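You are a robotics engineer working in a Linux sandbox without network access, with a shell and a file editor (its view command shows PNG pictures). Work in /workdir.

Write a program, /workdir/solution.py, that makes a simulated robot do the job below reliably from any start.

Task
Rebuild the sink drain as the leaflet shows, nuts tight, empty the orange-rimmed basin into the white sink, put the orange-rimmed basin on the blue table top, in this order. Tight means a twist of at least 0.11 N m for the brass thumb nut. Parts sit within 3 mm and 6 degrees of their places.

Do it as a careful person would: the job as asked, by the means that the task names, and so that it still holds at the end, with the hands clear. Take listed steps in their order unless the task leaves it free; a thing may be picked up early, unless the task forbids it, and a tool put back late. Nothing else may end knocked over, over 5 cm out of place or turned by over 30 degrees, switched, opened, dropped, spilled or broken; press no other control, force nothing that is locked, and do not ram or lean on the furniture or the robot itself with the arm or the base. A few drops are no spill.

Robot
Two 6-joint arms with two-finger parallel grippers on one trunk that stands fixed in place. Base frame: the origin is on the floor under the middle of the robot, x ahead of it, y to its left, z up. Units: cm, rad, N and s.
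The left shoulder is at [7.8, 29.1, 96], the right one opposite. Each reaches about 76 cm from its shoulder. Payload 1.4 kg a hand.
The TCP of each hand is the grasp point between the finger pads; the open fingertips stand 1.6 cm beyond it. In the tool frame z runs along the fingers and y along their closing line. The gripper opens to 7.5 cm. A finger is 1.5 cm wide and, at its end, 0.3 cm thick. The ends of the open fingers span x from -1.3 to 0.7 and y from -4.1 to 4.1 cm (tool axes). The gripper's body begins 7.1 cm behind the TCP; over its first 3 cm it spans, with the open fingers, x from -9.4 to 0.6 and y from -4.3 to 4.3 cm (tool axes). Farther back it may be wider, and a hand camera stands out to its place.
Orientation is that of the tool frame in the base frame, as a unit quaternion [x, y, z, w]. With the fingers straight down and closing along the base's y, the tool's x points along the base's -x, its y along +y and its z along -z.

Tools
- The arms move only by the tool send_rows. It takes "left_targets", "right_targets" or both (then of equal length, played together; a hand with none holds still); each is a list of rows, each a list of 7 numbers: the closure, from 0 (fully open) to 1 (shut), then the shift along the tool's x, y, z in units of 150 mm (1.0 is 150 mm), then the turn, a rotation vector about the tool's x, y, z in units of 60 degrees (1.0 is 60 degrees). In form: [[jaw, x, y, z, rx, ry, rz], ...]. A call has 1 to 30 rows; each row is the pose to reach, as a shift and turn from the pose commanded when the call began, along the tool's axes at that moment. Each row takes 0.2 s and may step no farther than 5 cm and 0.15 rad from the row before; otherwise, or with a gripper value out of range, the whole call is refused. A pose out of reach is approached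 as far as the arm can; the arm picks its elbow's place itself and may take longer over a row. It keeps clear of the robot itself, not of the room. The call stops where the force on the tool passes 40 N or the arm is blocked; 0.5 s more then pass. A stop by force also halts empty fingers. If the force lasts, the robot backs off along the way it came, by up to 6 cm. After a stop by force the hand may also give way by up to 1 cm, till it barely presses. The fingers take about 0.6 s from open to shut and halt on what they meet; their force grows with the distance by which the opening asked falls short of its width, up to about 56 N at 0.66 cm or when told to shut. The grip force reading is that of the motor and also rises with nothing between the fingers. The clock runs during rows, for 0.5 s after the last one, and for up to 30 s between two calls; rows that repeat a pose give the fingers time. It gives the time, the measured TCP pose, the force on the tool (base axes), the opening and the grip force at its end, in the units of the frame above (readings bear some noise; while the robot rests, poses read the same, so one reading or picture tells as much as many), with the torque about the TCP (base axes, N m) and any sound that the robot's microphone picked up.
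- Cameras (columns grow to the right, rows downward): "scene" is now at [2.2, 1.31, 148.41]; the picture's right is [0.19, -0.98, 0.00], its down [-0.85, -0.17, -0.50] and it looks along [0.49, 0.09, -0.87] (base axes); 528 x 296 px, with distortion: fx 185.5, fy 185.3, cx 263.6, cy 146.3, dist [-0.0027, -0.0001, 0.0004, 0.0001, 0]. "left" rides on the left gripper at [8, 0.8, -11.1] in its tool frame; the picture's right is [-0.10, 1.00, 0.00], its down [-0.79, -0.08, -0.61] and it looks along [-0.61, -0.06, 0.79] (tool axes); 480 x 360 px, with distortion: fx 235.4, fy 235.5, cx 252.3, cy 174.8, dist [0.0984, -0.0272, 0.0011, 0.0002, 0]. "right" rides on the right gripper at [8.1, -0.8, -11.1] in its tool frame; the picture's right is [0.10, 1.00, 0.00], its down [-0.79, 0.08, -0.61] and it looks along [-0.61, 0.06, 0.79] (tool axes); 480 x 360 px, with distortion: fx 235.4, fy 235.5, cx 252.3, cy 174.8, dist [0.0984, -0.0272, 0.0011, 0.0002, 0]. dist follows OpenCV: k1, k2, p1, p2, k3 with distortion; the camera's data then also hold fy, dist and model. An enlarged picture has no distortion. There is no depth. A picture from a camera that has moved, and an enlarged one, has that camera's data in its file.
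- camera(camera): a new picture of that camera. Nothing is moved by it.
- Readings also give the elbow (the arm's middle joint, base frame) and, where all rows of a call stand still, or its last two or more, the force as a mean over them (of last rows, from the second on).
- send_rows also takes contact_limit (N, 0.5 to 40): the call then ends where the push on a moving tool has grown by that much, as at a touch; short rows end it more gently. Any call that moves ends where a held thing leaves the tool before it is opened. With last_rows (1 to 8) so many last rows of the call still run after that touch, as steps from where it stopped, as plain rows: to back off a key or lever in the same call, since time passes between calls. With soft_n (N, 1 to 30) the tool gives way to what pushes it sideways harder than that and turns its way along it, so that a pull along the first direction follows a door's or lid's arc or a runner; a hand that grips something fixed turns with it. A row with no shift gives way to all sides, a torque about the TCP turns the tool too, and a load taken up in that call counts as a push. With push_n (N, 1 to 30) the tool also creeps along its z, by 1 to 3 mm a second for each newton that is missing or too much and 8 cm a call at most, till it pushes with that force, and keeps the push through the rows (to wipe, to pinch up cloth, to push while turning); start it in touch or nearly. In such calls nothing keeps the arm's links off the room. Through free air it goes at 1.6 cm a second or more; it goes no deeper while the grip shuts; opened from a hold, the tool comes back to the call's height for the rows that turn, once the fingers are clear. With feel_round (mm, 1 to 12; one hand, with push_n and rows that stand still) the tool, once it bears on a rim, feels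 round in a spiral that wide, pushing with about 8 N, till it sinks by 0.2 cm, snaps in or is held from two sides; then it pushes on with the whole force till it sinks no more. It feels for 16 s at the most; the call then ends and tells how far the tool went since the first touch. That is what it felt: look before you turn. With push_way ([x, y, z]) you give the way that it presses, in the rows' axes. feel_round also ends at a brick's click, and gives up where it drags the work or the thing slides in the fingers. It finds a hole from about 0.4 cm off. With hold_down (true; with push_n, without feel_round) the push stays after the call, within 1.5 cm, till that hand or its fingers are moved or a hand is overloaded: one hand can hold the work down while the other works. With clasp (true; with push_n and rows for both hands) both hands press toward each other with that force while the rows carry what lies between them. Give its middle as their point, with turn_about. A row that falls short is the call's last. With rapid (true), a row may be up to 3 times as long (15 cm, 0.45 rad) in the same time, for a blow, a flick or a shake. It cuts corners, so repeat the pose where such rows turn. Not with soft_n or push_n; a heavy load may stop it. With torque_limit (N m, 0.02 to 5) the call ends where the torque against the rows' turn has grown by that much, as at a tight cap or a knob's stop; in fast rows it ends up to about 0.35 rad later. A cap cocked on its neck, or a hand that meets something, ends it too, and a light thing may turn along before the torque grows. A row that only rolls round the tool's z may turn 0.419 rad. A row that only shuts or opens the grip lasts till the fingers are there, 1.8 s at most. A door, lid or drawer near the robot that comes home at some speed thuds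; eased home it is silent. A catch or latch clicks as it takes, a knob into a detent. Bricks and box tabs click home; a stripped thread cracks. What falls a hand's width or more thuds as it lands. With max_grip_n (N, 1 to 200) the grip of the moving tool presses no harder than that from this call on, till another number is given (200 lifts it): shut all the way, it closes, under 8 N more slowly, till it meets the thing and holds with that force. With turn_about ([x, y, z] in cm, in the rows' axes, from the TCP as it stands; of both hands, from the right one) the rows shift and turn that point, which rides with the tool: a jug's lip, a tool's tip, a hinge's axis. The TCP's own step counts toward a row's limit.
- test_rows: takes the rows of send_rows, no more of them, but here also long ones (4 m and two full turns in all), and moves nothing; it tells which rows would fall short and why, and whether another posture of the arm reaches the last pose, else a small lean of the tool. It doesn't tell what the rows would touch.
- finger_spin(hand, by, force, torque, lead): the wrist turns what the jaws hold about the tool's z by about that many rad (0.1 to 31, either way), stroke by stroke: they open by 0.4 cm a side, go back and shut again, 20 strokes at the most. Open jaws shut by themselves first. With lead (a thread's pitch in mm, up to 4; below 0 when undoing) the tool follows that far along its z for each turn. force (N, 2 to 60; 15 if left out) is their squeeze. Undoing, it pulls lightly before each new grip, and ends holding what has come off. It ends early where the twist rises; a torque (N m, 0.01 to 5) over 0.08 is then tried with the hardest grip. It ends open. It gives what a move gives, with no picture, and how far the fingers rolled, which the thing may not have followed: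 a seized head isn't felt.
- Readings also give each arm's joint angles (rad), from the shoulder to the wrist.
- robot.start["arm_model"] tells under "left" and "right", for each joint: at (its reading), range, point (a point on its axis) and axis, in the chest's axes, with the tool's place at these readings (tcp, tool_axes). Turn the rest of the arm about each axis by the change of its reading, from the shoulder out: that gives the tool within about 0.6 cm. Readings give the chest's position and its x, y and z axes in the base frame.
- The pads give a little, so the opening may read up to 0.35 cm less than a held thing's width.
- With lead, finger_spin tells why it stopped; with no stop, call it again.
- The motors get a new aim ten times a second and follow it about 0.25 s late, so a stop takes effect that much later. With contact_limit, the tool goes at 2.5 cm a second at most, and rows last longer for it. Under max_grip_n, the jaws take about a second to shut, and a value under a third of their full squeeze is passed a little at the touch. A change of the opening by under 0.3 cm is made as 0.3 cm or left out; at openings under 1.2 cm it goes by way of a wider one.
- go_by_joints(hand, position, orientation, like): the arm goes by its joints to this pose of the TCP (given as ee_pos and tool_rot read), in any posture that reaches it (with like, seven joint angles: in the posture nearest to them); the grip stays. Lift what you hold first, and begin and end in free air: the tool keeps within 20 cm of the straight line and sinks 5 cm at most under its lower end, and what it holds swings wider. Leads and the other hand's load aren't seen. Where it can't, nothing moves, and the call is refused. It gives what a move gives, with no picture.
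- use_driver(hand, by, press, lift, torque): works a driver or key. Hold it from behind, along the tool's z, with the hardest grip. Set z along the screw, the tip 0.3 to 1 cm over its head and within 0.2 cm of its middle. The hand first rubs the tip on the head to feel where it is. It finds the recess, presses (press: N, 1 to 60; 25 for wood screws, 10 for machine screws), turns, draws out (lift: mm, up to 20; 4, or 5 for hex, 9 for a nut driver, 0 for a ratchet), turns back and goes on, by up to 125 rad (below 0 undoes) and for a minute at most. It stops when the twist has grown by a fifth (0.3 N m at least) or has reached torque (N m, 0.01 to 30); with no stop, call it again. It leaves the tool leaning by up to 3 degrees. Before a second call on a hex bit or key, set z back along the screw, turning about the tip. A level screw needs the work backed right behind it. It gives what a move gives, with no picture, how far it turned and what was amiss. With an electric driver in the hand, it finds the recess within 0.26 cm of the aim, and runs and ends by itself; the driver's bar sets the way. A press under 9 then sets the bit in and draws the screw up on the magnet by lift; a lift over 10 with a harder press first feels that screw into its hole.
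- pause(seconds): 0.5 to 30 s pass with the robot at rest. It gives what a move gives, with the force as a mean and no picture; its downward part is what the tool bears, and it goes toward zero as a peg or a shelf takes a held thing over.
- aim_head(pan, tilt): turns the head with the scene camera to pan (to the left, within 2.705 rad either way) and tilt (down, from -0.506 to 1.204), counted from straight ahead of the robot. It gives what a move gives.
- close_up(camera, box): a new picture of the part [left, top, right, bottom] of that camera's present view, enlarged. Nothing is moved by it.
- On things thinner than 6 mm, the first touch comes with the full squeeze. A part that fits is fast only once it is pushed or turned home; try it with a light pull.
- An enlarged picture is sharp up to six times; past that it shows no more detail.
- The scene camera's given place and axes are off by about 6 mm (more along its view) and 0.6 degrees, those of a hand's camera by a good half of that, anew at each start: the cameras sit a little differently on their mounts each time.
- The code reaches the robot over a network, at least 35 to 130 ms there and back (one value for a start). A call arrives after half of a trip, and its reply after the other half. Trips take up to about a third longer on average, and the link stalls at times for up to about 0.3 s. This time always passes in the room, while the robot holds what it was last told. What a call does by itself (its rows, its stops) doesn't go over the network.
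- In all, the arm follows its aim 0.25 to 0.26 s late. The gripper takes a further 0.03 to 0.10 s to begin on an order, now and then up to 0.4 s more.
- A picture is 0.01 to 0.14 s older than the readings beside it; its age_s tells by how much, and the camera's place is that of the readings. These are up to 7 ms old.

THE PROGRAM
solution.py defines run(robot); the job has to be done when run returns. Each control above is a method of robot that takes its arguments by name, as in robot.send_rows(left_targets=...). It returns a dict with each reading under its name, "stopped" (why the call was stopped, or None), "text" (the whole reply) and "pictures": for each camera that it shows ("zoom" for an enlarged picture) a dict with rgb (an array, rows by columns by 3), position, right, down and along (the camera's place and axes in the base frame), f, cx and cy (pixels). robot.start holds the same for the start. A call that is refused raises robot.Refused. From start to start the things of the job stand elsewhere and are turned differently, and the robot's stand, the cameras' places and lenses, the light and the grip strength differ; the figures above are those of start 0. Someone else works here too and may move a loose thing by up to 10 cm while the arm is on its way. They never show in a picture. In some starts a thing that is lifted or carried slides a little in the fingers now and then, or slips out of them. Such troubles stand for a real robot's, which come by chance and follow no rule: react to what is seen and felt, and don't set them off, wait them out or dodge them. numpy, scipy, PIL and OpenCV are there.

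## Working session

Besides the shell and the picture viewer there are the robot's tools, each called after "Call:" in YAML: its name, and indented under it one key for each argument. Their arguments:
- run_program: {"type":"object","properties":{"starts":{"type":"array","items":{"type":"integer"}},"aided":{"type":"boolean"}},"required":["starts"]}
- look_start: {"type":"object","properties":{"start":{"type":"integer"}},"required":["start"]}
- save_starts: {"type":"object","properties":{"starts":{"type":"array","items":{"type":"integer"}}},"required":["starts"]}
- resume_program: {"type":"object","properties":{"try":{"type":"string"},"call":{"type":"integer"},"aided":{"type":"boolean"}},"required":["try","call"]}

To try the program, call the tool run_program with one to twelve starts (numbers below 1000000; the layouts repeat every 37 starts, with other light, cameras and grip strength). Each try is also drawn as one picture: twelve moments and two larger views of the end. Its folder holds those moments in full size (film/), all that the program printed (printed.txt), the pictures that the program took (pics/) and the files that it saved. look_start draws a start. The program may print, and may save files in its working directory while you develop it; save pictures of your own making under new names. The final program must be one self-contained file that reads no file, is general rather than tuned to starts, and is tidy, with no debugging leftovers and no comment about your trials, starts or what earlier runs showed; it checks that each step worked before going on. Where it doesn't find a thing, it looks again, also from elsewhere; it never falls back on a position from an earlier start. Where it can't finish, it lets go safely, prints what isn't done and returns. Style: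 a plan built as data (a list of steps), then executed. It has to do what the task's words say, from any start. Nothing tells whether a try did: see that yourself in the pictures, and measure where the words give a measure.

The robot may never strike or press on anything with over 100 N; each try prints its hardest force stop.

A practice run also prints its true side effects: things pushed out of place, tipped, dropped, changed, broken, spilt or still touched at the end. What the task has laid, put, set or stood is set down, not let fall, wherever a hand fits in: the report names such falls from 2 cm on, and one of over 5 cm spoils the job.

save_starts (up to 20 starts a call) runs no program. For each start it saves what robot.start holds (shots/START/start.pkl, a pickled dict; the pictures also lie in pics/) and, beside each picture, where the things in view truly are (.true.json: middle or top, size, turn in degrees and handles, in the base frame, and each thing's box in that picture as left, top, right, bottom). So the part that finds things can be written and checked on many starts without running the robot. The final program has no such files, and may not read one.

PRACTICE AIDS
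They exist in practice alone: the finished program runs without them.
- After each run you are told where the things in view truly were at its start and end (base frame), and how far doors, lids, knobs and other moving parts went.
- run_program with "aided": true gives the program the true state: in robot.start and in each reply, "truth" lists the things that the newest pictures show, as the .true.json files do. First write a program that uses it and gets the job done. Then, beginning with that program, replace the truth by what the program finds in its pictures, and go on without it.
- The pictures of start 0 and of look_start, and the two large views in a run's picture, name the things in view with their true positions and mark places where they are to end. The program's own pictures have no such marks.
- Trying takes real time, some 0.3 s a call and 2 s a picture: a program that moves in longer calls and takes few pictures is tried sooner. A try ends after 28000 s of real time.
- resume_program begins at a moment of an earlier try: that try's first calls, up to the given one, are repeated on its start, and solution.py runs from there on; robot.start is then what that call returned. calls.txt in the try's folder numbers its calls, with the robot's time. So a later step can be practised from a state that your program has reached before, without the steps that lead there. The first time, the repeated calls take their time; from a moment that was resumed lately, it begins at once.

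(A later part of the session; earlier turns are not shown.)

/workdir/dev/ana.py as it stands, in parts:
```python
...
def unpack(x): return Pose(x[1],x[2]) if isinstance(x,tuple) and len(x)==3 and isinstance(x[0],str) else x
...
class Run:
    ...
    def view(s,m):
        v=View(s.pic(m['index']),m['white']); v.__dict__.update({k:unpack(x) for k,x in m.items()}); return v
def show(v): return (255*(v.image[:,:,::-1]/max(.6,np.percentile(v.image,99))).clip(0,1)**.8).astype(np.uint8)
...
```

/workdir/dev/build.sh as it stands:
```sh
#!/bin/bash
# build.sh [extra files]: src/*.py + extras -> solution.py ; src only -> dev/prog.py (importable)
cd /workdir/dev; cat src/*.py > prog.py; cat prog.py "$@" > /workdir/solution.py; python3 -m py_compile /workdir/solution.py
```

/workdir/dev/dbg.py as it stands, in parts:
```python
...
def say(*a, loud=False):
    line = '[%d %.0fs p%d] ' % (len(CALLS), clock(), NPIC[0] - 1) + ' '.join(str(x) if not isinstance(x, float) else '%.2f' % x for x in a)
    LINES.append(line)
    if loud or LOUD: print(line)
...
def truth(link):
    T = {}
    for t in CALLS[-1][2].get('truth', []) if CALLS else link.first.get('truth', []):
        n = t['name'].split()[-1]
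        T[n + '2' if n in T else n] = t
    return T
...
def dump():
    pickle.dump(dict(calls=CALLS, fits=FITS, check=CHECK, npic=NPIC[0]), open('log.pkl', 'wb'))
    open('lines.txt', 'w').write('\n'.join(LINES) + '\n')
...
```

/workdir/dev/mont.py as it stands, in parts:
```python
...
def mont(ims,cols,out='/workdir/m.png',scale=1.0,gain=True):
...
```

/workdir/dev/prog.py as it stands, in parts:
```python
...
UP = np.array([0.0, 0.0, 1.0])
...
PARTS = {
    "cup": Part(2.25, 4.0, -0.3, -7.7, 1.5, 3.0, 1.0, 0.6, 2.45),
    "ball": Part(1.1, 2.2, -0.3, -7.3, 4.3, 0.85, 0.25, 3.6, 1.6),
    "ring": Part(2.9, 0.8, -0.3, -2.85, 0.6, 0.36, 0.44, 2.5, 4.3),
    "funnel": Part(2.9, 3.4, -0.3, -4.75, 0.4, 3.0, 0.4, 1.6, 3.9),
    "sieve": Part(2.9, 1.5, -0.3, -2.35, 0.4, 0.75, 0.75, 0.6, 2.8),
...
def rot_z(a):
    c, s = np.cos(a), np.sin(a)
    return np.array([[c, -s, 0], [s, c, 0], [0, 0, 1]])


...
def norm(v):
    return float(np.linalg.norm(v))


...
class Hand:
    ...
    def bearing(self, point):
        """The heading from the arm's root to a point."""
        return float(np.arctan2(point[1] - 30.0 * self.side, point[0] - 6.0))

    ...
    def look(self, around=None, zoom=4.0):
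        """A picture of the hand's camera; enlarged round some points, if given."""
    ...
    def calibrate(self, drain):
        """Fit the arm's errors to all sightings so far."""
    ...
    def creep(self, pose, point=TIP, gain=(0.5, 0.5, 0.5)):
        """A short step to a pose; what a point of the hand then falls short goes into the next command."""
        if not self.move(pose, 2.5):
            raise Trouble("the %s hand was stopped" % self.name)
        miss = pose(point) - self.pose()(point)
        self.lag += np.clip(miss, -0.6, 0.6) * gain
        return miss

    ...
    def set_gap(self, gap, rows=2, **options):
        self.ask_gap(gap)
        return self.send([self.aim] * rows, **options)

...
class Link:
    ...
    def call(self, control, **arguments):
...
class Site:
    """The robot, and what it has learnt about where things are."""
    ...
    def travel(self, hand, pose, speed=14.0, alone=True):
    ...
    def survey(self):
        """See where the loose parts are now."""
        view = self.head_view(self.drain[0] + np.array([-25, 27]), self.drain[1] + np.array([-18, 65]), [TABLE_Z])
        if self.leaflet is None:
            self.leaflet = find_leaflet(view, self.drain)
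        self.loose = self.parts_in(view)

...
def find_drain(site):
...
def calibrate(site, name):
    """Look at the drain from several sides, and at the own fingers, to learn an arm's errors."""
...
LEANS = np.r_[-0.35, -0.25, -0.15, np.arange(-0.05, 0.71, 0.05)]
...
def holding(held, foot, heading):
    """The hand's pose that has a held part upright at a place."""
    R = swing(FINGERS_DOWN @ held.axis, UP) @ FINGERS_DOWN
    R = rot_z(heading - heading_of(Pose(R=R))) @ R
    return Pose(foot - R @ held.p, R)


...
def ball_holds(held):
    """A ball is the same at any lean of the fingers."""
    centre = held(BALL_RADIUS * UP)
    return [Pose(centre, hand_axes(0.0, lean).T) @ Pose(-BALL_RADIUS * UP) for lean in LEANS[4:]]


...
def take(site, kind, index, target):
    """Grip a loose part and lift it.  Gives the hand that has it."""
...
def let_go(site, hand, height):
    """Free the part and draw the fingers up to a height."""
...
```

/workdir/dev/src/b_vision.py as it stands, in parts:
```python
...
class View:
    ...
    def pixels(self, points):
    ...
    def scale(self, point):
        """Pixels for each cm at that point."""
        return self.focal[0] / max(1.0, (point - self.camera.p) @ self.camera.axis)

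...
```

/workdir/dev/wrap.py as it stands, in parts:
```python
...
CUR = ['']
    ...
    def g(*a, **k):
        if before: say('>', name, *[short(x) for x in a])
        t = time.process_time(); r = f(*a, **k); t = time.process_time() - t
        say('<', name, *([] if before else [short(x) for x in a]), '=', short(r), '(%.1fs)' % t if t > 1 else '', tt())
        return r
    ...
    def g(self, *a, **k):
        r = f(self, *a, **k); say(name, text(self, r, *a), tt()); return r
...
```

Call:
run_program:
  starts: [0,1,2,4,6,7,8,10]
  aided: true

```text
start 0: the program ran to its end; ended at 1065 s after 488 calls; force stops 0; side effects: none; picture: runs/039_start0/film.png
truly, at the start (base frame, cm): teal trap cup middle [64.1, 19.7, 76.0], turned 89.0 degrees; orange float ball middle [30.8, 36.5, 75.1], turned -75.0 degrees; black seal ring middle [29.9, 20.9, 74.4], turned -46.0 degrees; blue dip funnel middle [47.2, 20.6, 75.7], turned -98.0 degrees; yellow hair sieve middle [38.4, 21.5, 74.7], turned 179.0 degrees; cream drain grate middle [49.3, 35.0, 75.1], turned -45.0 degrees; brass thumb nut middle [24.2, 40.1, 74.7], turned -81.0 degrees; brass thumb nut middle [38.5, 33.7, 74.7], turned 108.0 degrees; orange-rimmed basin middle [51.3, -41.6, 79.8], turned -43.0 degrees; blue table top top [57.9, -5.0, 74.0], turned -90.0 degrees; grey ball rest middle [30.9, 28.0, 74.2], turned -90.0 degrees
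truly, at the end (base frame, cm): teal trap cup middle [46.9, -5.0, 61.3], turned 90.0 degrees; orange float ball middle [46.7, -5.0, 60.8], turned -122.0 degrees; black seal ring middle [46.9, -4.9, 64.5], turned -67.0 degrees; blue dip funnel middle [47.0, -5.1, 64.0], turned -141.0 degrees; yellow hair sieve middle [47.1, -5.1, 65.5], turned 152.0 degrees; cream drain grate middle [46.9, -5.1, 67.5], turned -89.0 degrees; brass thumb nut middle [46.9, -8.9, 67.5], turned 124.0 degrees; brass thumb nut middle [46.9, -1.1, 67.5], turned 35.0 degrees; orange-rimmed basin middle [51.3, -41.7, 79.8], turned -43.0 degrees; blue table top top [57.9, -5.0, 74.0], turned -90.0 degrees; grey ball rest middle [30.9, 28.0, 74.2], turned -90.0 degrees
truly, parts that move: long wall tap lever turns from 0 (shut) to 80 (open) degrees: 0 at the start, 0 to 0 on the way, 0 at the end
[488 1065s p89] rate 0.10 behind 3
[488 1065s p89] DONE

start 1: the program ran to its end; ended at 411 s after 252 calls; force stops 0; side effects: none; picture: runs/039_start1/film.png
truly, at the start (base frame, cm): teal trap cup middle [49.6, 16.8, 76.0], turned -38.0 degrees; orange float ball middle [44.6, 33.5, 75.1], turned -16.0 degrees; black seal ring middle [40.5, 25.5, 74.4], turned 169.0 degrees; blue dip funnel middle [58.5, 22.4, 75.7], turned -53.0 degrees; yellow hair sieve middle [39.5, 48.7, 74.7], turned 149.0 degrees; cream drain grate middle [55.4, 37.0, 75.1], turned -18.0 degrees; brass thumb nut middle [36.7, 35.5, 74.7], turned -50.0 degrees; brass thumb nut middle [31.3, 21.0, 74.7], turned -17.0 degrees; orange-rimmed basin middle [52.6, -47.5, 79.8], turned -40.0 degrees; blue table top top [57.9, -5.0, 74.0], turned -90.0 degrees; grey ball rest middle [30.9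, 28.0, 74.2], turned -90.0 degrees
truly, at the end (base frame, cm): teal trap cup middle [46.9, -5.0, 61.3], turned -44.0 degrees; orange float ball middle [46.6, -5.3, 60.8], turned -51.0 degrees; black seal ring middle [47.0, -5.2, 64.5], turned 125.0 degrees; blue dip funnel middle [65.4, 18.0, 75.7], turned -58.0 degrees; yellow hair sieve middle [39.5, 48.7, 74.7], turned 149.0 degrees; cream drain grate middle [55.4, 37.0, 75.1], turned -18.0 degrees; brass thumb nut middle [36.7, 35.5, 74.7], turned -50.0 degrees; brass thumb nut middle [31.3, 21.0, 74.7], turned -17.0 degrees; orange-rimmed basin middle [52.6, -47.5, 79.8], turned -40.0 degrees; blue table top top [57.9, -5.0, 74.0], turned -90.0 degrees; grey ball rest middle [30.9, 28.0, 74.2], turned -90.0 degrees
truly, parts that move: long wall tap lever turns from 0 (shut) to 80 (open) degrees: 0 at the start, 0 to 0 on the way, 0 at the end
[251 404s p60] FAILED put in the dip funnel the fingers missed the funnel

start 2: the program ran to its end; ended at 540 s after 254 calls; force stops 0; side effects: none; picture: runs/039_start2/film.png
truly, at the start (base frame, cm): teal trap cup middle [28.4, 18.5, 76.0], turned 51.0 degrees; orange float ball middle [53.4, 11.5, 75.5], turned -47.0 degrees; black seal ring middle [36.3, 16.5, 74.4], turned 88.0 degrees; blue dip funnel middle [62.3, 20.3, 75.7], turned 109.0 degrees; yellow hair sieve middle [44.2, 22.7, 74.7], turned -106.0 degrees; cream drain grate middle [55.5, 43.1, 75.1], turned 123.0 degrees; brass thumb nut middle [33.5, 41.5, 74.7], turned 119.0 degrees; brass thumb nut middle [42.6, 39.2, 74.7], turned 68.0 degrees; orange-rimmed basin middle [50.1, -48.1, 79.8], turned -15.0 degrees; blue table top top [62.9, -5.0, 74.0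], turned -90.0 degrees; grey ball rest middle [35.9, 28.0, 74.2], turned -90.0 degrees
truly, at the end (base frame, cm): teal trap cup middle [51.9, -5.1, 61.3], turned 8.0 degrees; orange float ball middle [51.6, -4.8, 60.8], turned -77.0 degrees; black seal ring middle [36.3, 16.5, 74.4], turned 88.0 degrees; blue dip funnel middle [62.3, 20.3, 75.7], turned 109.0 degrees; yellow hair sieve middle [44.2, 22.7, 74.7], turned -106.0 degrees; cream drain grate middle [55.5, 43.1, 75.1], turned 123.0 degrees; brass thumb nut middle [33.5, 41.5, 74.7], turned 119.0 degrees; brass thumb nut middle [42.6, 39.2, 74.7], turned 68.0 degrees; orange-rimmed basin middle [50.1, -48.1, 79.8], turned -15.0 degrees; blue table top top [62.9, -5.0, 74.0], turned -90.0 degrees; grey ball rest middle [35.9, 28.0, 74.2], turned -90.0 degrees
[253 534s p73] FAILED put in the float ball the ball was not found

start 4: the program ran to its end; ended at 538 s after 257 calls; force stops 0; side effects: none; picture: runs/039_start4/film.png
truly, at the start (base frame, cm): teal trap cup middle [56.4, 34.2, 76.0], turned 26.0 degrees; orange float ball middle [45.9, 13.2, 75.1], turned -75.0 degrees; black seal ring middle [46.3, 44.1, 74.4], turned -17.0 degrees; blue dip funnel middle [44.8, 26.6, 75.7], turned -74.0 degrees; yellow hair sieve middle [32.5, 15.2, 74.7], turned 176.0 degrees; cream drain grate middle [60.1, 22.5, 75.1], turned -142.0 degrees; brass thumb nut middle [47.2, 35.8, 74.7], turned -164.0 degrees; brass thumb nut middle [39.4, 17.9, 74.7], turned -144.0 degrees; orange-rimmed basin middle [55.3, -51.2, 79.8], turned 28.0 degrees; blue table top top [62.9, -10.0, 74.0], turned -90.0 degrees; grey ball rest middle [35.9, 23.0, 74.2], turned -90.0 degrees
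truly, at the end (base frame, cm): teal trap cup middle [51.9, -10.0, 61.3], turned -1.0 degrees; orange float ball middle [52.3, -10.3, 60.8], turned -73.0 degrees; black seal ring middle [46.3, 44.1, 74.4], turned -17.0 degrees; blue dip funnel middle [44.8, 26.6, 75.7], turned -74.0 degrees; yellow hair sieve middle [32.5, 15.2, 74.7], turned 176.0 degrees; cream drain grate middle [60.1, 22.5, 75.1], turned -142.0 degrees; orange-rimmed basin middle [55.3, -51.2, 79.8], turned 28.0 degrees; blue table top top [62.9, -10.0, 74.0], turned -90.0 degrees; grey ball rest middle [35.9, 23.0, 74.2], turned -90.0 degrees
[256 532s p75] FAILED put in the float ball the ball was not found

start 6: the program ran to its end; ended at 552 s after 272 calls; force stops 0; side effects: none; picture: runs/039_start6/film.png
truly, at the start (base frame, cm): teal trap cup middle [31.9, 49.8, 76.0], turned -86.0 degrees; orange float ball middle [23.9, 38.1, 75.1], turned -13.0 degrees; black seal ring middle [48.7, 24.8, 74.4], turned -86.0 degrees; blue dip funnel middle [40.1, 26.7, 75.7], turned -85.0 degrees; yellow hair sieve middle [35.2, 36.7, 74.7], turned 63.0 degrees; cream drain grate middle [48.1, 38.2, 75.1], turned -27.0 degrees; brass thumb nut middle [25.5, 25.2, 74.7], turned 169.0 degrees; brass thumb nut middle [28.4, 42.3, 74.7], turned 1.0 degrees; orange-rimmed basin middle [46.9, -40.9, 79.8], turned 22.0 degrees; blue table top top [52.9, 0.0, 74.0], turned -90.0 degrees; grey ball rest middle [25.9, 33.0, 74.2], turned -90.0 degrees
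truly, at the end (base frame, cm): teal trap cup middle [41.9, -0.1, 61.3], turned -131.0 degrees; orange float ball middle [41.9, -0.1, 60.8], turned -122.0 degrees; black seal ring middle [48.7, 24.8, 74.4], turned -86.0 degrees; blue dip funnel middle [40.1, 26.7, 75.7], turned -85.0 degrees; yellow hair sieve middle [35.2, 36.7, 74.7], turned 63.0 degrees; cream drain grate middle [48.1, 38.2, 75.1], turned -27.0 degrees; brass thumb nut middle [25.5, 25.2, 74.7], turned 169.0 degrees; brass thumb nut middle [28.4, 42.3, 74.7], turned 1.0 degrees; orange-rimmed basin middle [46.9, -40.9, 79.8], turned 22.0 degrees; blue table top top [52.9, 0.0, 74.0], turned -90.0 degrees; grey ball rest middle [25.9, 33.0, 74.2], turned -90.0 degrees
[271 546s p80] FAILED put in the float ball the ball was not found

start 7: the program ran to its end; ended at 590 s after 321 calls; force stops 0; side effects: trap funnel on the floor; picture: runs/039_start7/film.png
truly, at the start (base frame, cm): teal trap cup middle [32.1, 36.2, 76.0], turned 59.0 degrees; orange float ball middle [26.1, 39.7, 75.1], turned -110.0 degrees; black seal ring middle [36.5, 44.6, 74.4], turned -80.0 degrees; blue dip funnel middle [48.6, 17.5, 75.7], turned 158.0 degrees; yellow hair sieve middle [40.2, 27.4, 74.7], turned 62.0 degrees; cream drain grate middle [56.2, 32.9, 75.1], turned 176.0 degrees; brass thumb nut middle [26.4, 27.8, 74.7], turned 163.0 degrees; brass thumb nut middle [34.4, 20.4, 74.7], turned -154.0 degrees; orange-rimmed basin middle [47.0, -46.1, 79.8], turned -157.0 degrees; blue table top top [57.9, -5.0, 74.0], turned -90.0 degrees; grey ball rest middle [30.9, 28.0, 74.2], turned -90.0 degrees
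truly, at the end (base frame, cm): teal trap cup middle [46.8, -5.0, 61.3], turned 28.0 degrees; orange float ball middle [46.6, -4.9, 60.8], turned 163.0 degrees; black seal ring middle [46.8, -5.0, 64.5], turned -172.0 degrees; blue dip funnel middle [-41.6, 11.9, 1.7], turned 122.0 degrees; yellow hair sieve middle [46.8, -4.9, 64.7], turned 33.0 degrees; cream drain grate middle [56.2, 32.9, 75.1], turned 176.0 degrees; brass thumb nut middle [26.4, 27.8, 74.7], turned 163.0 degrees; brass thumb nut middle [34.4, 20.4, 74.7], turned -154.0 degrees; orange-rimmed basin middle [47.0, -46.1, 79.8], turned -157.0 degrees; blue table top top [57.9, -5.0, 74.0], turned -90.0 degrees; grey ball rest middle [30.9, 28.0, 74.2], turned -90.0 degrees
truly, parts that move: long wall tap lever turns from 0 (shut) to 80 (open) degrees: 0 at the start, 0 to 0 on the way, 0 at the end
[319 582s p78] FAILED put in the hair sieve the sieve is not where it was seen

start 8: the program ran to its end; ended at 539 s after 263 calls; force stops 0; side effects: none; picture: runs/039_start8/film.png
truly, at the start (base frame, cm): teal trap cup middle [39.6, 29.0, 76.0], turned -125.0 degrees; orange float ball middle [35.4, 18.0, 75.1], turned 4.0 degrees; black seal ring middle [26.7, 24.0, 74.4], turned 95.0 degrees; blue dip funnel middle [53.6, 18.7, 75.7], turned -1.0 degrees; yellow hair sieve middle [24.1, 42.1, 74.7], turned 6.0 degrees; cream drain grate middle [40.0, 43.8, 75.1], turned -134.0 degrees; brass thumb nut middle [47.2, 21.2, 74.7], turned 28.0 degrees; brass thumb nut middle [40.2, 23.4, 74.7], turned -88.0 degrees; orange-rimmed basin middle [41.0, -43.5, 79.8], turned -162.0 degrees; blue table top top [52.9, 0.0, 74.0], turned -90.0 degrees; grey ball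 rest middle [25.9, 33.0, 74.2], turned -90.0 degrees
truly, at the end (base frame, cm): teal trap cup middle [41.9, -0.1, 61.3], turned -151.0 degrees; orange float ball middle [41.4, -0.1, 60.8], turned 50.0 degrees; black seal ring middle [26.7, 24.0, 74.4], turned 95.0 degrees; blue dip funnel middle [53.6, 18.7, 75.7], turned -1.0 degrees; yellow hair sieve middle [24.1, 42.1, 74.7], turned 6.0 degrees; cream drain grate middle [40.0, 43.8, 75.1], turned -134.0 degrees; brass thumb nut middle [47.2, 21.2, 74.7], turned 28.0 degrees; brass thumb nut middle [40.2, 23.4, 74.7], turned -88.0 degrees; orange-rimmed basin middle [41.0, -43.5, 79.8], turned -162.0 degrees; blue table top top [52.9, 0.0, 74.0], turned -90.0 degrees; grey ball rest middle [25.9, 33.0, 74.2], turned -90.0 degrees
[262 533s p78] FAILED put in the float ball the ball was not found

start 10: the program ran to its end; ended at 555 s after 275 calls; force stops 0; side effects: none; picture: runs/039_start10/film.png
truly, at the start (base frame, cm): teal trap cup middle [28.2, 44.1, 76.0], turned 100.0 degrees; orange float ball middle [35.2, 42.8, 75.1], turned 32.0 degrees; black seal ring middle [35.8, 29.5, 74.4], turned 67.0 degrees; blue dip funnel middle [52.5, 29.6, 75.7], turned 30.0 degrees; yellow hair sieve middle [36.3, 53.8, 74.7], turned -77.0 degrees; cream drain grate middle [53.5, 40.1, 75.1], turned 84.0 degrees; brass thumb nut middle [26.6, 55.2, 74.7], turned 45.0 degrees; brass thumb nut middle [50.3, 48.9, 74.7], turned -25.0 degrees; orange-rimmed basin middle [46.2, -35.4, 79.8], turned -70.0 degrees; blue table top top [52.9, 5.0, 74.0], turned -90.0 degrees; grey ball rest middle [25.9, 38.0, 74.2], turned -90.0 degrees
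truly, at the end (base frame, cm): teal trap cup middle [41.9, 5.0, 61.3], turned 28.0 degrees; orange float ball middle [41.9, 4.9, 60.8], turned -17.0 degrees; black seal ring middle [35.8, 29.5, 74.4], turned 67.0 degrees; blue dip funnel middle [52.5, 29.6, 75.7], turned 30.0 degrees; yellow hair sieve middle [36.3, 53.8, 74.7], turned -77.0 degrees; cream drain grate middle [53.5, 40.1, 75.1], turned 84.0 degrees; brass thumb nut middle [26.6, 55.2, 74.7], turned 45.0 degrees; brass thumb nut middle [50.3, 48.9, 74.7], turned -25.0 degrees; orange-rimmed basin middle [46.2, -35.4, 79.8], turned -70.0 degrees; blue table top top [52.9, 5.0, 74.0], turned -90.0 degrees; grey ball rest middle [25.9, 38.0, 74.2], turned -90.0 degrees
[274 549s p82] FAILED put in the float ball the ball was not found
```

```bash
cd /workdir; for s in 0 2 4 6 8 10; do echo == $s; awk '/===== put in the float/{f=1} f' runs/039_start$s/lines.txt | grep -m1 -B4 -A14 "> let_go" | grep -E "creep|set_gap|fit#|sight_in" | cut -c1-190 | awk 'NR>2' | head -9; done; grep probe runs/039_start0/lines.txt | cut -c1-150
```

```text
== 0
[111 187s p30] creep l tip [46.72 -4.31 63.29] miss [-0.02 -0.06  0.13] F [ 2. -2. -1.] gap 2.05 held [46.61 -4.29 62.53] ax[0.2 0.2] ball[46.8 -4.9 63.3] y-132.0 t0
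[112 188s p30] set_gap l 1.95 -> 2.09 8N ball[46.8 -4.9 63.2] y-132.0 t0
[113 189s p30] set_gap l 2.35 -> 2.37 0N ball[46.3 -5.  60.8] y-113.0 t34
[114 190s p30] set_gap l 1.20 -> 1.38 0N ball[46.7 -5.  60.8] y-122.0 t26
      fit#39 p31 flange at [46.53 -4.42 67.05] d [-0.22 -0.12  0.05] tilt [0.2 0.1] sup 0.53 seen 0.82 err 0.09
      fit#40 p31 ball at [46.31 -4.45 59.75] d [-0.22 -0.03 -0.  ] tilt [-0. -0.] sup 0.64 seen 0.29 err 0.15
[118 196s p31] < sight_in_drain  L ball [0. 0. 0.] = P[-0.22 -0.03 -0.  ] t0.00  ball[46.7 -5.  60.8] y-122.0 t26
      fit#41 p33 ring at [29.53 21.54 74.22] d [-0.08  0.05  0.22] tilt [-0.1  0. ] sup 0.92 seen 1.00 err 0.23
== 2
[112 184s p30] creep l tip [51.12 -6.77 63.43] miss [-0.06  0.03 -0.11] F [0. 1. 1.] gap 2.04 held [50.74 -6.66 62.81] ax[-0.1  0.1] ball[51.9 -5.1 63.7] y-75.0 t11
[113 185s p30] set_gap l 1.95 -> 2.09 8N ball[52.  -5.2 63.7] y-75.0 t12
[114 186s p30] set_gap l 2.35 -> 2.41 0N ball[51.6 -4.8 60.8] y-77.0 t34
[115 188s p30] set_gap l 1.20 -> 1.21 0N ball[51.6 -4.8 60.8] y-77.0 t34
      fit#39 p31 flange at [50.64 -6.66 67.01] d [-0.1  -0.09  0.01] tilt [0.1 0.1] sup 0.70 seen 0.81 err 0.18
      fit#40 p31 ball at [50.64 -6.66 59.71] d [0. 0. 0.] tilt [0. 0.] sup 0.00 seen 0.00 err inf
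      fit#41 p31 ball at [50.64 -6.66 60.31] d [0. 0. 0.] tilt [0. 0.] sup 0.00 seen 0.00 err inf
      fit#42 p31 ball at [50.64 -6.66 63.66] d [0. 0. 0.] tilt [0. 0.] sup 0.00 seen 0.00 err inf
      fit#43 p31 ball at [50.64 -6.66 67.01] d [0. 0. 0.] tilt [0. 0.] sup 0.00 seen 0.00 err inf
== 4
[115 182s p32] creep l tip [52.49 -9.48 63.86] miss [-0.14  0.13 -0.03] F [ 2. -1.  0.] gap 2.04 held [52.35 -9.45 63.03] ax[-0.6  0.4] ball[ 51.9 -10.1  64. ] y-72.0 t12
[116 183s p32] set_gap l 1.95 -> 2.08 8N ball[ 51.9 -10.   64. ] y-72.0 t12
[117 184s p32] set_gap l 2.35 -> 2.40 0N ball[ 52.3 -10.3  60.8] y-73.0 t8
[118 186s p32] set_gap l 1.20 -> 1.20 0N ball[ 52.3 -10.3  60.8] y-73.0 t8
      fit#39 p33 flange at [52.24 -9.47 67.01] d [-0.03 -0.17  0.01] tilt [ 0.1 -0. ] sup 0.98 seen 0.81 err 0.11
      fit#40 p33 ball at [52.24 -9.47 59.71] d [0. 0. 0.] tilt [0. 0.] sup 0.00 seen 0.00 err inf
      fit#41 p33 ball at [52.24 -9.57 60.33] d [ 0.   -0.1   0.03] tilt [ 0.  -1.1] sup 0.80 seen 0.21 err 0.18
      fit#42 p33 ball at [52.24 -9.47 63.66] d [0. 0. 0.] tilt [0. 0.] sup 0.00 seen 0.00 err inf
      fit#43 p33 ball at [52.24 -9.47 67.01] d [0. 0. 0.] tilt [0. 0.] sup 0.00 seen 0.00 err inf
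== 6
[110 177s p30] creep l tip [41.96 -0.8  63.24] miss [-0.11  0.09  0.15] F [ 1. -1. -1.] gap 2.03 held [41.74 -0.73 62.55] ax[0.1 0.4] ball[41.9 -0.1 63.4] y-122.0 t4
[111 178s p30] set_gap l 1.95 -> 2.06 16N ball[41.9 -0.1 63.4] y-122.0 t4
[112 179s p30] set_gap l 2.35 -> 2.37 0N ball[41.9 -0.1 60.8] y-122.0 t4
[113 180s p30] set_gap l 1.20 -> 1.17 0N ball[41.9 -0.1 60.8] y-122.0 t4
      fit#39 p31 flange at [41.48 -0.47 67.08] d [-0.27  0.12  0.08] tilt [ 0.4 -0.1] sup 0.92 seen 0.88 err 0.13
      fit#40 p31 ball at [41.35 -0.57 59.78] d [-0.13 -0.1  -0.  ] tilt [-0. -0.] sup 0.34 seen 0.79 err 0.55
      fit#41 p31 ball at [41.37 -0.37 60.22] d [-0.12  0.09 -0.16] tilt [-1.3  1. ] sup 0.30 seen 0.77 err 0.40
      fit#42 p31 ball at [41.39  0.03 63.6 ] d [-0.09  0.49 -0.13] tilt [-1.   5.4] sup 0.17 seen 1.00 err 0.45
      fit#43 p31 ball at [41.48 -0.47 67.08] d [0. 0. 0.] tilt [0. 0.] sup 0.00 seen 0.00 err inf
== 8
[113 181s p32] creep l tip [41.35  0.17 63.55] miss [-0.04  0.08 -0.28] F [ 2. -1.  0.] gap 2.04 held [40.98  0.28 62.91] ax[-0.1  0.3] ball[42.1 -0.1 63.8] y54.0 t9
[114 182s p32] set_gap l 1.95 -> 2.08 8N ball[42.1 -0.1 63.8] y54.0 t9
[115 184s p32] set_gap l 2.35 -> 2.32 0N ball[41.4 -0.1 60.8] y50.0 t18
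[116 185s p32] set_gap l 1.20 -> 1.20 0N ball[41.4 -0.1 60.8] y50.0 t18
      fit#39 p33 flange at [40.94  0.35 66.99] d [-0.18 -0.02 -0.01] tilt [ 0.4 -0.1] sup 0.98 seen 0.88 err 0.11
      fit#40 p33 ball at [41.09  0.3  59.69] d [ 0.15 -0.06  0.  ] tilt [ 0. -0.] sup 0.12 seen 1.00 err 0.29
      fit#41 p33 ball at [41.02 -0.1  60.41] d [ 0.08 -0.46  0.12] tilt [ 0.9 -4.8] sup 0.21 seen 1.00 err 0.33
      fit#42 p33 ball at [40.6   0.53 63.53] d [-0.34  0.17 -0.11] tilt [-3.7  1.9] sup 0.15 seen 1.00 err 0.30
      fit#43 p33 ball at [40.94  0.35 66.99] d [0. 0. 0.] tilt [0. 0.] sup 0.00 seen 0.00 err inf
== 10
[112 173s p32] creep l tip [41.66  7.14 63.43] miss [-0.02 -0.06 -0.01] F [-1. -0.  0.] gap 2.05 held [41.7   7.1  62.68] ax[-0.1  0.1] ball[41.8  5.  63.6] y-17.0 t11
[113 174s p32] set_gap l 1.95 -> 2.08 8N ball[41.9  5.  63.6] y-17.0 t11
[114 175s p32] set_gap l 2.35 -> 2.30 0N ball[41.9  4.9 60.8] y-17.0 t11
[115 176s p32] set_gap l 1.20 -> 1.19 0N ball[41.9  4.9 60.8] y-17.0 t11
      fit#39 p33 flange at [41.76  6.96 67.04] d [-0.02 -0.09  0.04] tilt [ 0.4 -0.2] sup 1.00 seen 0.86 err 0.08
      fit#40 p33 ball at [42.14  6.77 59.74] d [ 0.38 -0.19  0.  ] tilt [ 0. -0.] sup 0.15 seen 1.00 err 0.19
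      fit#41 p33 ball at [42.16  7.2  60.3 ] d [ 0.4   0.24 -0.04] tilt [4.3 2.6] sup 0.21 seen 1.00 err 0.23
      fit#42 p33 ball at [41.71  7.14 63.68] d [-0.05  0.18 -0.01] tilt [-0.5  2. ] sup 0.15 seen 1.00 err 0.27
      fit#43 p33 ball at [41.42  7.44 66.95] d [-0.34  0.48 -0.09] tilt [-3.7  5.2] sup 0.10 seen 1.00 err 0.07
[329 644s p68] probe 0 heading 0.005 gap 1.61 [0.16, 0.02, 0.02] nut[24.2 40.1 74.7] y-81.0 t0 nut2[46.9 -1.1 67.5] y40.0 t0
[330 645s p68] probe 1 heading -0.033 gap 1.61 [-0.12, 0.01, 0.2] nut[24.2 40.1 74.7] y-81.0 t0 nut2[46.9 -1.1 67.5] y39.0 t0
[331 646s p68] probe 2 heading -0.089 gap 1.61 [-0.11, -0.03, 0.24] nut[24.2 40.1 74.7] y-81.0 t0 nut2[46.9 -1.1 67.5] y37.0 t0
[332 648s p68] probe 3 heading -0.143 gap 1.63 [0.06, 0.01, 0.26] nut[24.2 40.1 74.7] y-81.0 t0 nut2[46.9 -1.1 67.5] y37.0 t0
[333 649s p68] probe 4 heading -0.213 gap 1.66 [0.05, 0.01, 0.17] nut[24.2 40.1 74.7] y-81.0 t0 nut2[46.9 -1.1 67.5] y36.0 t0
[334 650s p68] probe 5 heading -0.268 gap 1.68 [-0.04, 0.04, 0.15] nut[24.2 40.1 74.7] y-81.0 t0 nut2[46.9 -1.1 67.5] y36.0 t0
[335 652s p68] probe 6 heading -0.333 gap 1.68 [0.0, -0.05, 0.12] nut[24.2 40.1 74.7] y-81.0 t0 nut2[46.9 -1.1 67.5] y36.0 t0
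[336 653s p68] probe 7 heading -0.396 gap 1.68 [0.06, 0.09, 0.14] nut[24.2 40.1 74.7] y-81.0 t0 nut2[46.9 -1.1 67.5] y35.0 t0
[337 654s p68] probe 8 heading -0.459 gap 1.70 [0.1, -0.1, 0.09] nut[24.2 40.1 74.7] y-81.0 t0 nut2[46.9 -1.1 67.5] y35.0 t0
[338 656s p68] probe 9 heading -0.523 gap 1.68 [0.03, 0.04, 0.09] nut[24.2 40.1 74.7] y-81.0 t0 nut2[46.9 -1.1 67.5] y35.0 t0
[339 657s p68] probe 10 heading -0.582 gap 1.68 [0.04, 0.02, 0.04] nut[24.2 40.1 74.7] y-81.0 t0 nut2[46.9 -1.1 67.5] y35.0 t0
[340 658s p68] probe 11 heading -0.650 gap 1.66 [0.1, 0.01, 0.0] nut[24.2 40.1 74.7] y-81.0 t0 nut2[46.9 -1.1 67.5] y35.0 t0
[341 659s p68] probe 12 heading -0.712 gap 1.63 [0.07, 0.07, -0.04] nut[24.2 40.1 74.7] y-81.0 t0 nut2[46.9 -1.1 67.5] y35.0 t0
[342 661s p68] probe 13 heading -0.766 gap 1.61 [0.0, 0.05, 0.01] nut[24.2 40.1 74.7] y-81.0 t0 nut2[46.9 -1.1 67.5] y35.0 t0
```

```bash
cd /workdir/dev; cat > g2.py <<'E'
from ana import *
ims=[]
for s,i in ((0,31),(1,None),(2,31),(4,33),(6,31),(7,None),(8,33),(10,33)):
    R=Run('39.%d'%s)
    F=[f for f in R.fits if f['kind']=='ball' and unpack(f['guess']).p[2]<60.2]
    for f in F[:1]:
        v=R.view(f['view']); g=unpack(f['guess']); u=v.pixels(g.p+2*UP); im=show(v); sc=v.scale(g.p)*4.5
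        sight=g.p-v.camera.p; print(s,v.index,'elev %.2f'%np.arctan2(-sight[2],norm(sight[:2])),'dist %.0f'%norm(sight),'px/cm %.0f'%v.scale(g.p))
        M=np.float32([[200/sc,0,200-u[0]*200/sc],[0,200/sc,200-u[1]*200/sc]]); ims.append(cv2.warpAffine(im,M,(400,400),flags=cv2.INTER_CUBIC))
mont(ims,4,scale=1,gain=False)
E
python3 g2.py; sed -n 76,102p src/b_vision.py
```

```text
0 31 elev 1.05 dist 27 px/cm 24
1 31 elev 1.05 dist 30 px/cm 24
2 31 elev 0.95 dist 28 px/cm 26
4 33 elev 0.94 dist 30 px/cm 26
6 31 elev 1.29 dist 30 px/cm 20
7 31 elev 1.06 dist 27 px/cm 23
8 33 elev 1.29 dist 30 px/cm 20
10 33 elev 1.40 dist 30 px/cm 19
def hue(colours):
    """Redness and blueness against green, and brightness, of white-balanced colours."""
    red, green, blue = colours[..., 0], colours[..., 1], colours[..., 2]
    return np.log(red / green), np.log(blue / green), (red + green + blue) / 3


def looks_like(kind, colours):
    """From 0 to 1, how well the colours suit that kind of thing."""
    red, blue, bright = hue(colours)
    if kind == "cup":
        return ramp(red, -0.33, -0.55) * ramp(blue, 0.25, 0.1)
    if kind == "funnel":
        return ramp(blue, 0.3, 0.45)
    if kind == "sieve":
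        return ramp(blue, -0.35, -0.6) * ramp(red, 0.6, 0.45)
    if kind == "nut":
        return ramp(blue, -0.12, -0.3) * ramp(red, 0.6, 0.45)
    if kind in ("ball", "basin"):
        return ramp(red, 0.3, 0.55)
    if kind == "grate":
        return ramp(blue, -0.02, -0.07) * ramp(blue, -0.45, -0.3) * ramp(bright, 0.25, 0.4) * ramp(np.abs(red), 0.2, 0.12)
    if kind == "ring":
        return ramp(bright, 0.34, 0.22) * ramp(np.abs(red), 0.35, 0.22) * ramp(np.abs(blue), 0.35, 0.22)
    return ramp(np.abs(red), 0.22, 0.14) * ramp(np.abs(blue), 0.22, 0.14)


# ------------------------------------------------------------------ fitting round things to a picture
```

View /workdir/m.png

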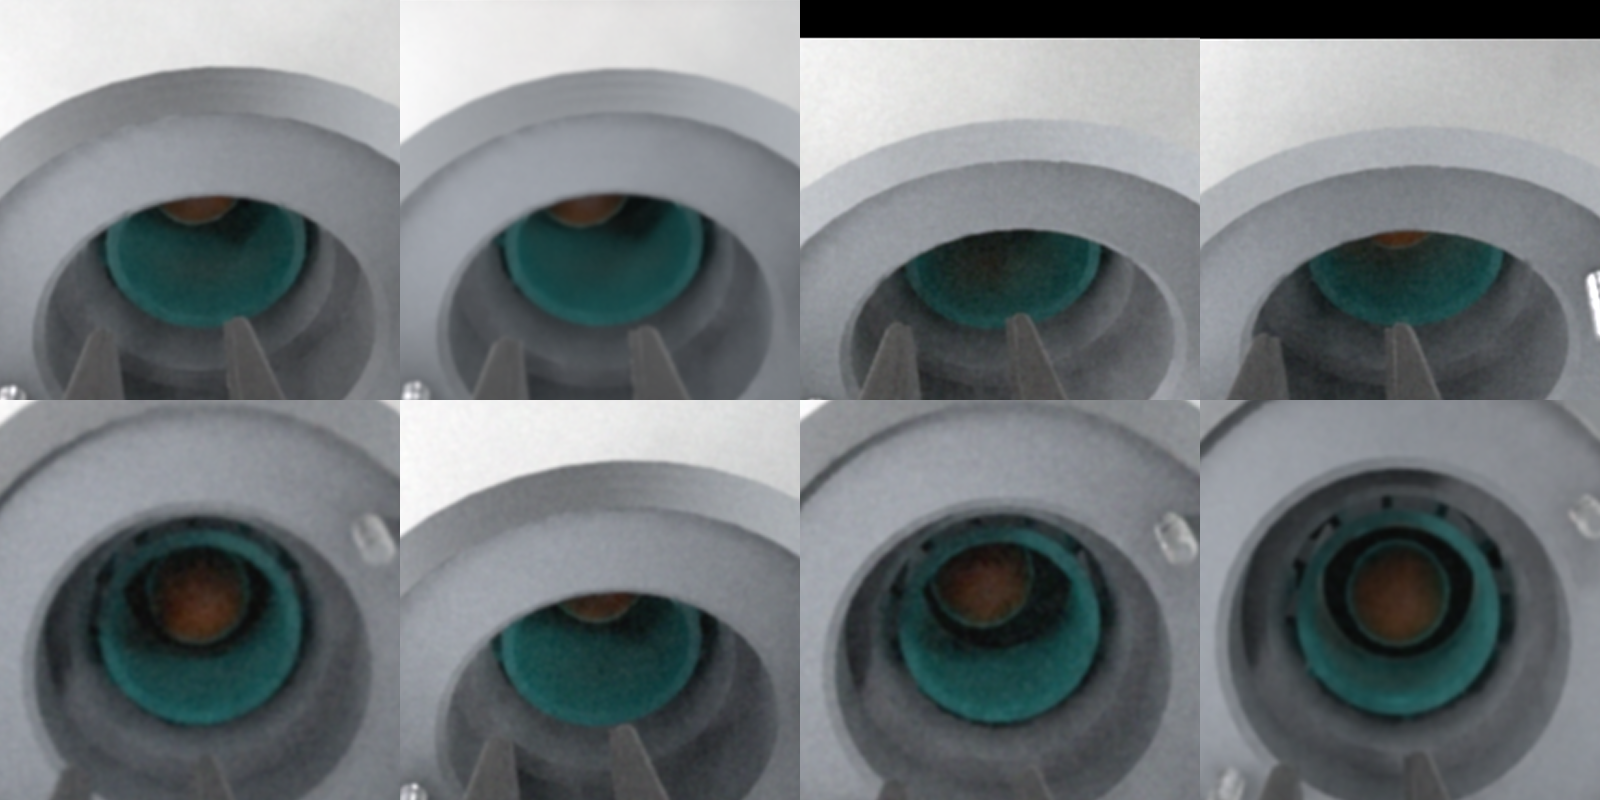

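```bash
cd /workdir/dev; cat > s3.py <<'E'
import dataclasses
VAR = [(.85, (1.95, 2.35)), (.85, (3.0,)), (.45, (1.95, 2.35)), (.45, (3.0,)), (.85, (1.95, 3.0)), (.45, (1.95, 3.0))]
def run(robot):
    try:
        site = Site(robot); CUR[0] = 'ball'
        find_drain(site); calibrate(site, 'left'); hand = site.hands['left']; site.survey()
        site.hands['right'].room = lambda pose: -1.0
        k = [k for k, (o, f) in enumerate(site.loose) if o == 'ball'][0]; out = []
        for n in range(12):
            ends, gaps = VAR[n % 6]; PARTS['ball'] = dataclasses.replace(PARTS['ball'], ends=ends, touch=1.1 - ends)
            try: take(site, 'ball', k, None)
            except Trouble: let_go(site, hand, 80); site.survey(); k = [k for k, (o, f) in enumerate(site.loose) if o == 'ball'][0]; continue
            foot = site.drain + [-9, 5, 0]; heading = hand.bearing(foot); hand.held = ball_holds(hand.held)[7]
            site.travel(hand, holding(hand.held, foot + 4 * UP, heading))
            for z, g in ((3.4, .5), (2.8, .5), (2.8, .5), (2.8, 0)): hand.creep(holding(hand.held, foot + z * UP, heading), hand.held.p, (g, g, g))
            hand.look(); a = np.array(truth(None)['ball']['centre']); hand.load = None
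            for gap in gaps: hand.set_gap(gap)
            b = np.array(truth(None)['ball']['centre']); site.link.call('pause', seconds=2.0); c = np.array(truth(None)['ball']['centre'])
            R = rot_z(heading); say('drop', n % 6, ((b - a) @ R).round(1), ((c - a) @ R)[:2].round(1)); out.append('%d:%s' % (n % 6, ((c - a) @ R)[:2].round(1)))
            site.loose.append(('ball', foot + np.r_[(c - a)[:2], 0])); k = len(site.loose) - 1
        say(*out, loud=True)
    except Exception:
        say(traceback.format_exc()[-900:], loud=True)
    finally: dump()
E
./build.sh dbg.py wrap.py s3.py; python3 -c "
from prog import *; print(LEANS[4:][7])"
```

```text
0.35000000000000003
```

Call:
run_program:
  starts: [6,8,10]
  aided: true

```text
start 6: the program ran to its end; ended at 308 s after 280 calls; force stops 0; side effects: none; picture: runs/040_start6/film.png
truly, at the start (base frame, cm): teal trap cup middle [31.9, 49.8, 76.0], turned -86.0 degrees; orange float ball middle [23.9, 38.1, 75.1], turned -13.0 degrees; black seal ring middle [48.7, 24.8, 74.4], turned -86.0 degrees; blue dip funnel middle [40.1, 26.7, 75.7], turned -85.0 degrees; yellow hair sieve middle [35.2, 36.7, 74.7], turned 63.0 degrees; cream drain grate middle [48.1, 38.2, 75.1], turned -27.0 degrees; brass thumb nut middle [25.5, 25.2, 74.7], turned 169.0 degrees; brass thumb nut middle [28.4, 42.3, 74.7], turned 1.0 degrees; orange-rimmed basin middle [46.9, -40.9, 79.8], turned 22.0 degrees; blue table top top [52.9, 0.0, 74.0], turned -90.0 degrees; grey ball rest middle [25.9, 33.0, 74.2], turned -90.0 degrees
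truly, at the end (base frame, cm): teal trap cup middle [31.9, 49.8, 76.0], turned -86.0 degrees; orange float ball middle [32.8, 5.2, 67.9], turned 44.0 degrees; brass thumb nut middle [25.5, 25.2, 74.7], turned 169.0 degrees; orange-rimmed basin middle [46.9, -40.9, 79.8], turned 22.0 degrees; blue table top top [52.9, 0.0, 74.0], turned -90.0 degrees
[280 308s p60] 0:[ 2.2 -2.3] 1:[0. 0.] 2:[2.7 2. ] 3:[ 1.1 -1.2] 4:[-0.1 -0.1] 5:[0. 0.] 0:[0. 0.] 1:[0. 0.] 2:[0. 0.] 3:[ 0.1 -0.1] 4:[0. 0.] 5:[-0.1  0.1]

start 8: the program ran to its end; ended at 326 s after 287 calls; force stops 0; side effects: none; picture: runs/040_start8/film.png
truly, at the start (base frame, cm): teal trap cup middle [39.6, 29.0, 76.0], turned -125.0 degrees; orange float ball middle [35.4, 18.0, 75.1], turned 4.0 degrees; black seal ring middle [26.7, 24.0, 74.4], turned 95.0 degrees; blue dip funnel middle [53.6, 18.7, 75.7], turned -1.0 degrees; yellow hair sieve middle [24.1, 42.1, 74.7], turned 6.0 degrees; cream drain grate middle [40.0, 43.8, 75.1], turned -134.0 degrees; brass thumb nut middle [47.2, 21.2, 74.7], turned 28.0 degrees; brass thumb nut middle [40.2, 23.4, 74.7], turned -88.0 degrees; orange-rimmed basin middle [41.0, -43.5, 79.8], turned -162.0 degrees; blue table top top [52.9, 0.0, 74.0], turned -90.0 degrees; grey ball rest middle [25.9, 33.0, 74.2], turned -90.0 degrees
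truly, at the end (base frame, cm): orange float ball middle [32.9, 5.1, 67.9], turned 35.0 degrees; black seal ring middle [26.7, 24.0, 74.4], turned 95.0 degrees; blue dip funnel middle [53.6, 18.7, 75.7], turned -1.0 degrees; orange-rimmed basin middle [41.0, -43.5, 79.8], turned -162.0 degrees; blue table top top [52.9, 0.0, 74.0], turned -90.0 degrees; grey ball rest middle [25.9, 33.0, 74.2], turned -90.0 degrees
[287 326s p64] 0:[0.1 0.1] 1:[0.1 0.1] 2:[0. 0.] 3:[0. 0.] 4:[0. 0.] 5:[ 0.1 -0. ] 0:[-0.1  0. ] 1:[0. 0.] 2:[0. 0.] 3:[0. 0.] 4:[ 0.1 -0.1] 5:[0. 0.]

start 10: the program ran to its end; ended at 298 s after 282 calls; force stops 0; side effects: none; picture: runs/040_start10/film.png
truly, at the start (base frame, cm): teal trap cup middle [28.2, 44.1, 76.0], turned 100.0 degrees; orange float ball middle [35.2, 42.8, 75.1], turned 32.0 degrees; black seal ring middle [35.8, 29.5, 74.4], turned 67.0 degrees; blue dip funnel middle [52.5, 29.6, 75.7], turned 30.0 degrees; yellow hair sieve middle [36.3, 53.8, 74.7], turned -77.0 degrees; cream drain grate middle [53.5, 40.1, 75.1], turned 84.0 degrees; brass thumb nut middle [26.6, 55.2, 74.7], turned 45.0 degrees; brass thumb nut middle [50.3, 48.9, 74.7], turned -25.0 degrees; orange-rimmed basin middle [46.2, -35.4, 79.8], turned -70.0 degrees; blue table top top [52.9, 5.0, 74.0], turned -90.0 degrees; grey ball rest middle [25.9, 38.0, 74.2], turned -90.0 degrees
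truly, at the end (base frame, cm): orange float ball middle [32.8, 10.2, 67.9], turned 35.0 degrees; black seal ring middle [35.8, 29.5, 74.4], turned 67.0 degrees; yellow hair sieve middle [36.3, 53.8, 74.7], turned -77.0 degrees; brass thumb nut middle [26.6, 55.2, 74.7], turned 45.0 degrees; orange-rimmed basin middle [46.2, -35.4, 79.8], turned -70.0 degrees; blue table top top [52.9, 5.0, 74.0], turned -90.0 degrees
[282 298s p62] 0:[0. 0.] 1:[0. 0.] 2:[0. 0.] 3:[0. 0.] 4:[0. 0.] 5:[0.1 0.1] 0:[-0.1  0. ] 1:[0. 0.] 2:[ 0.1 -0.1] 3:[0. 0.] 4:[0. 0.] 5:[-0.1 -0.1]
```

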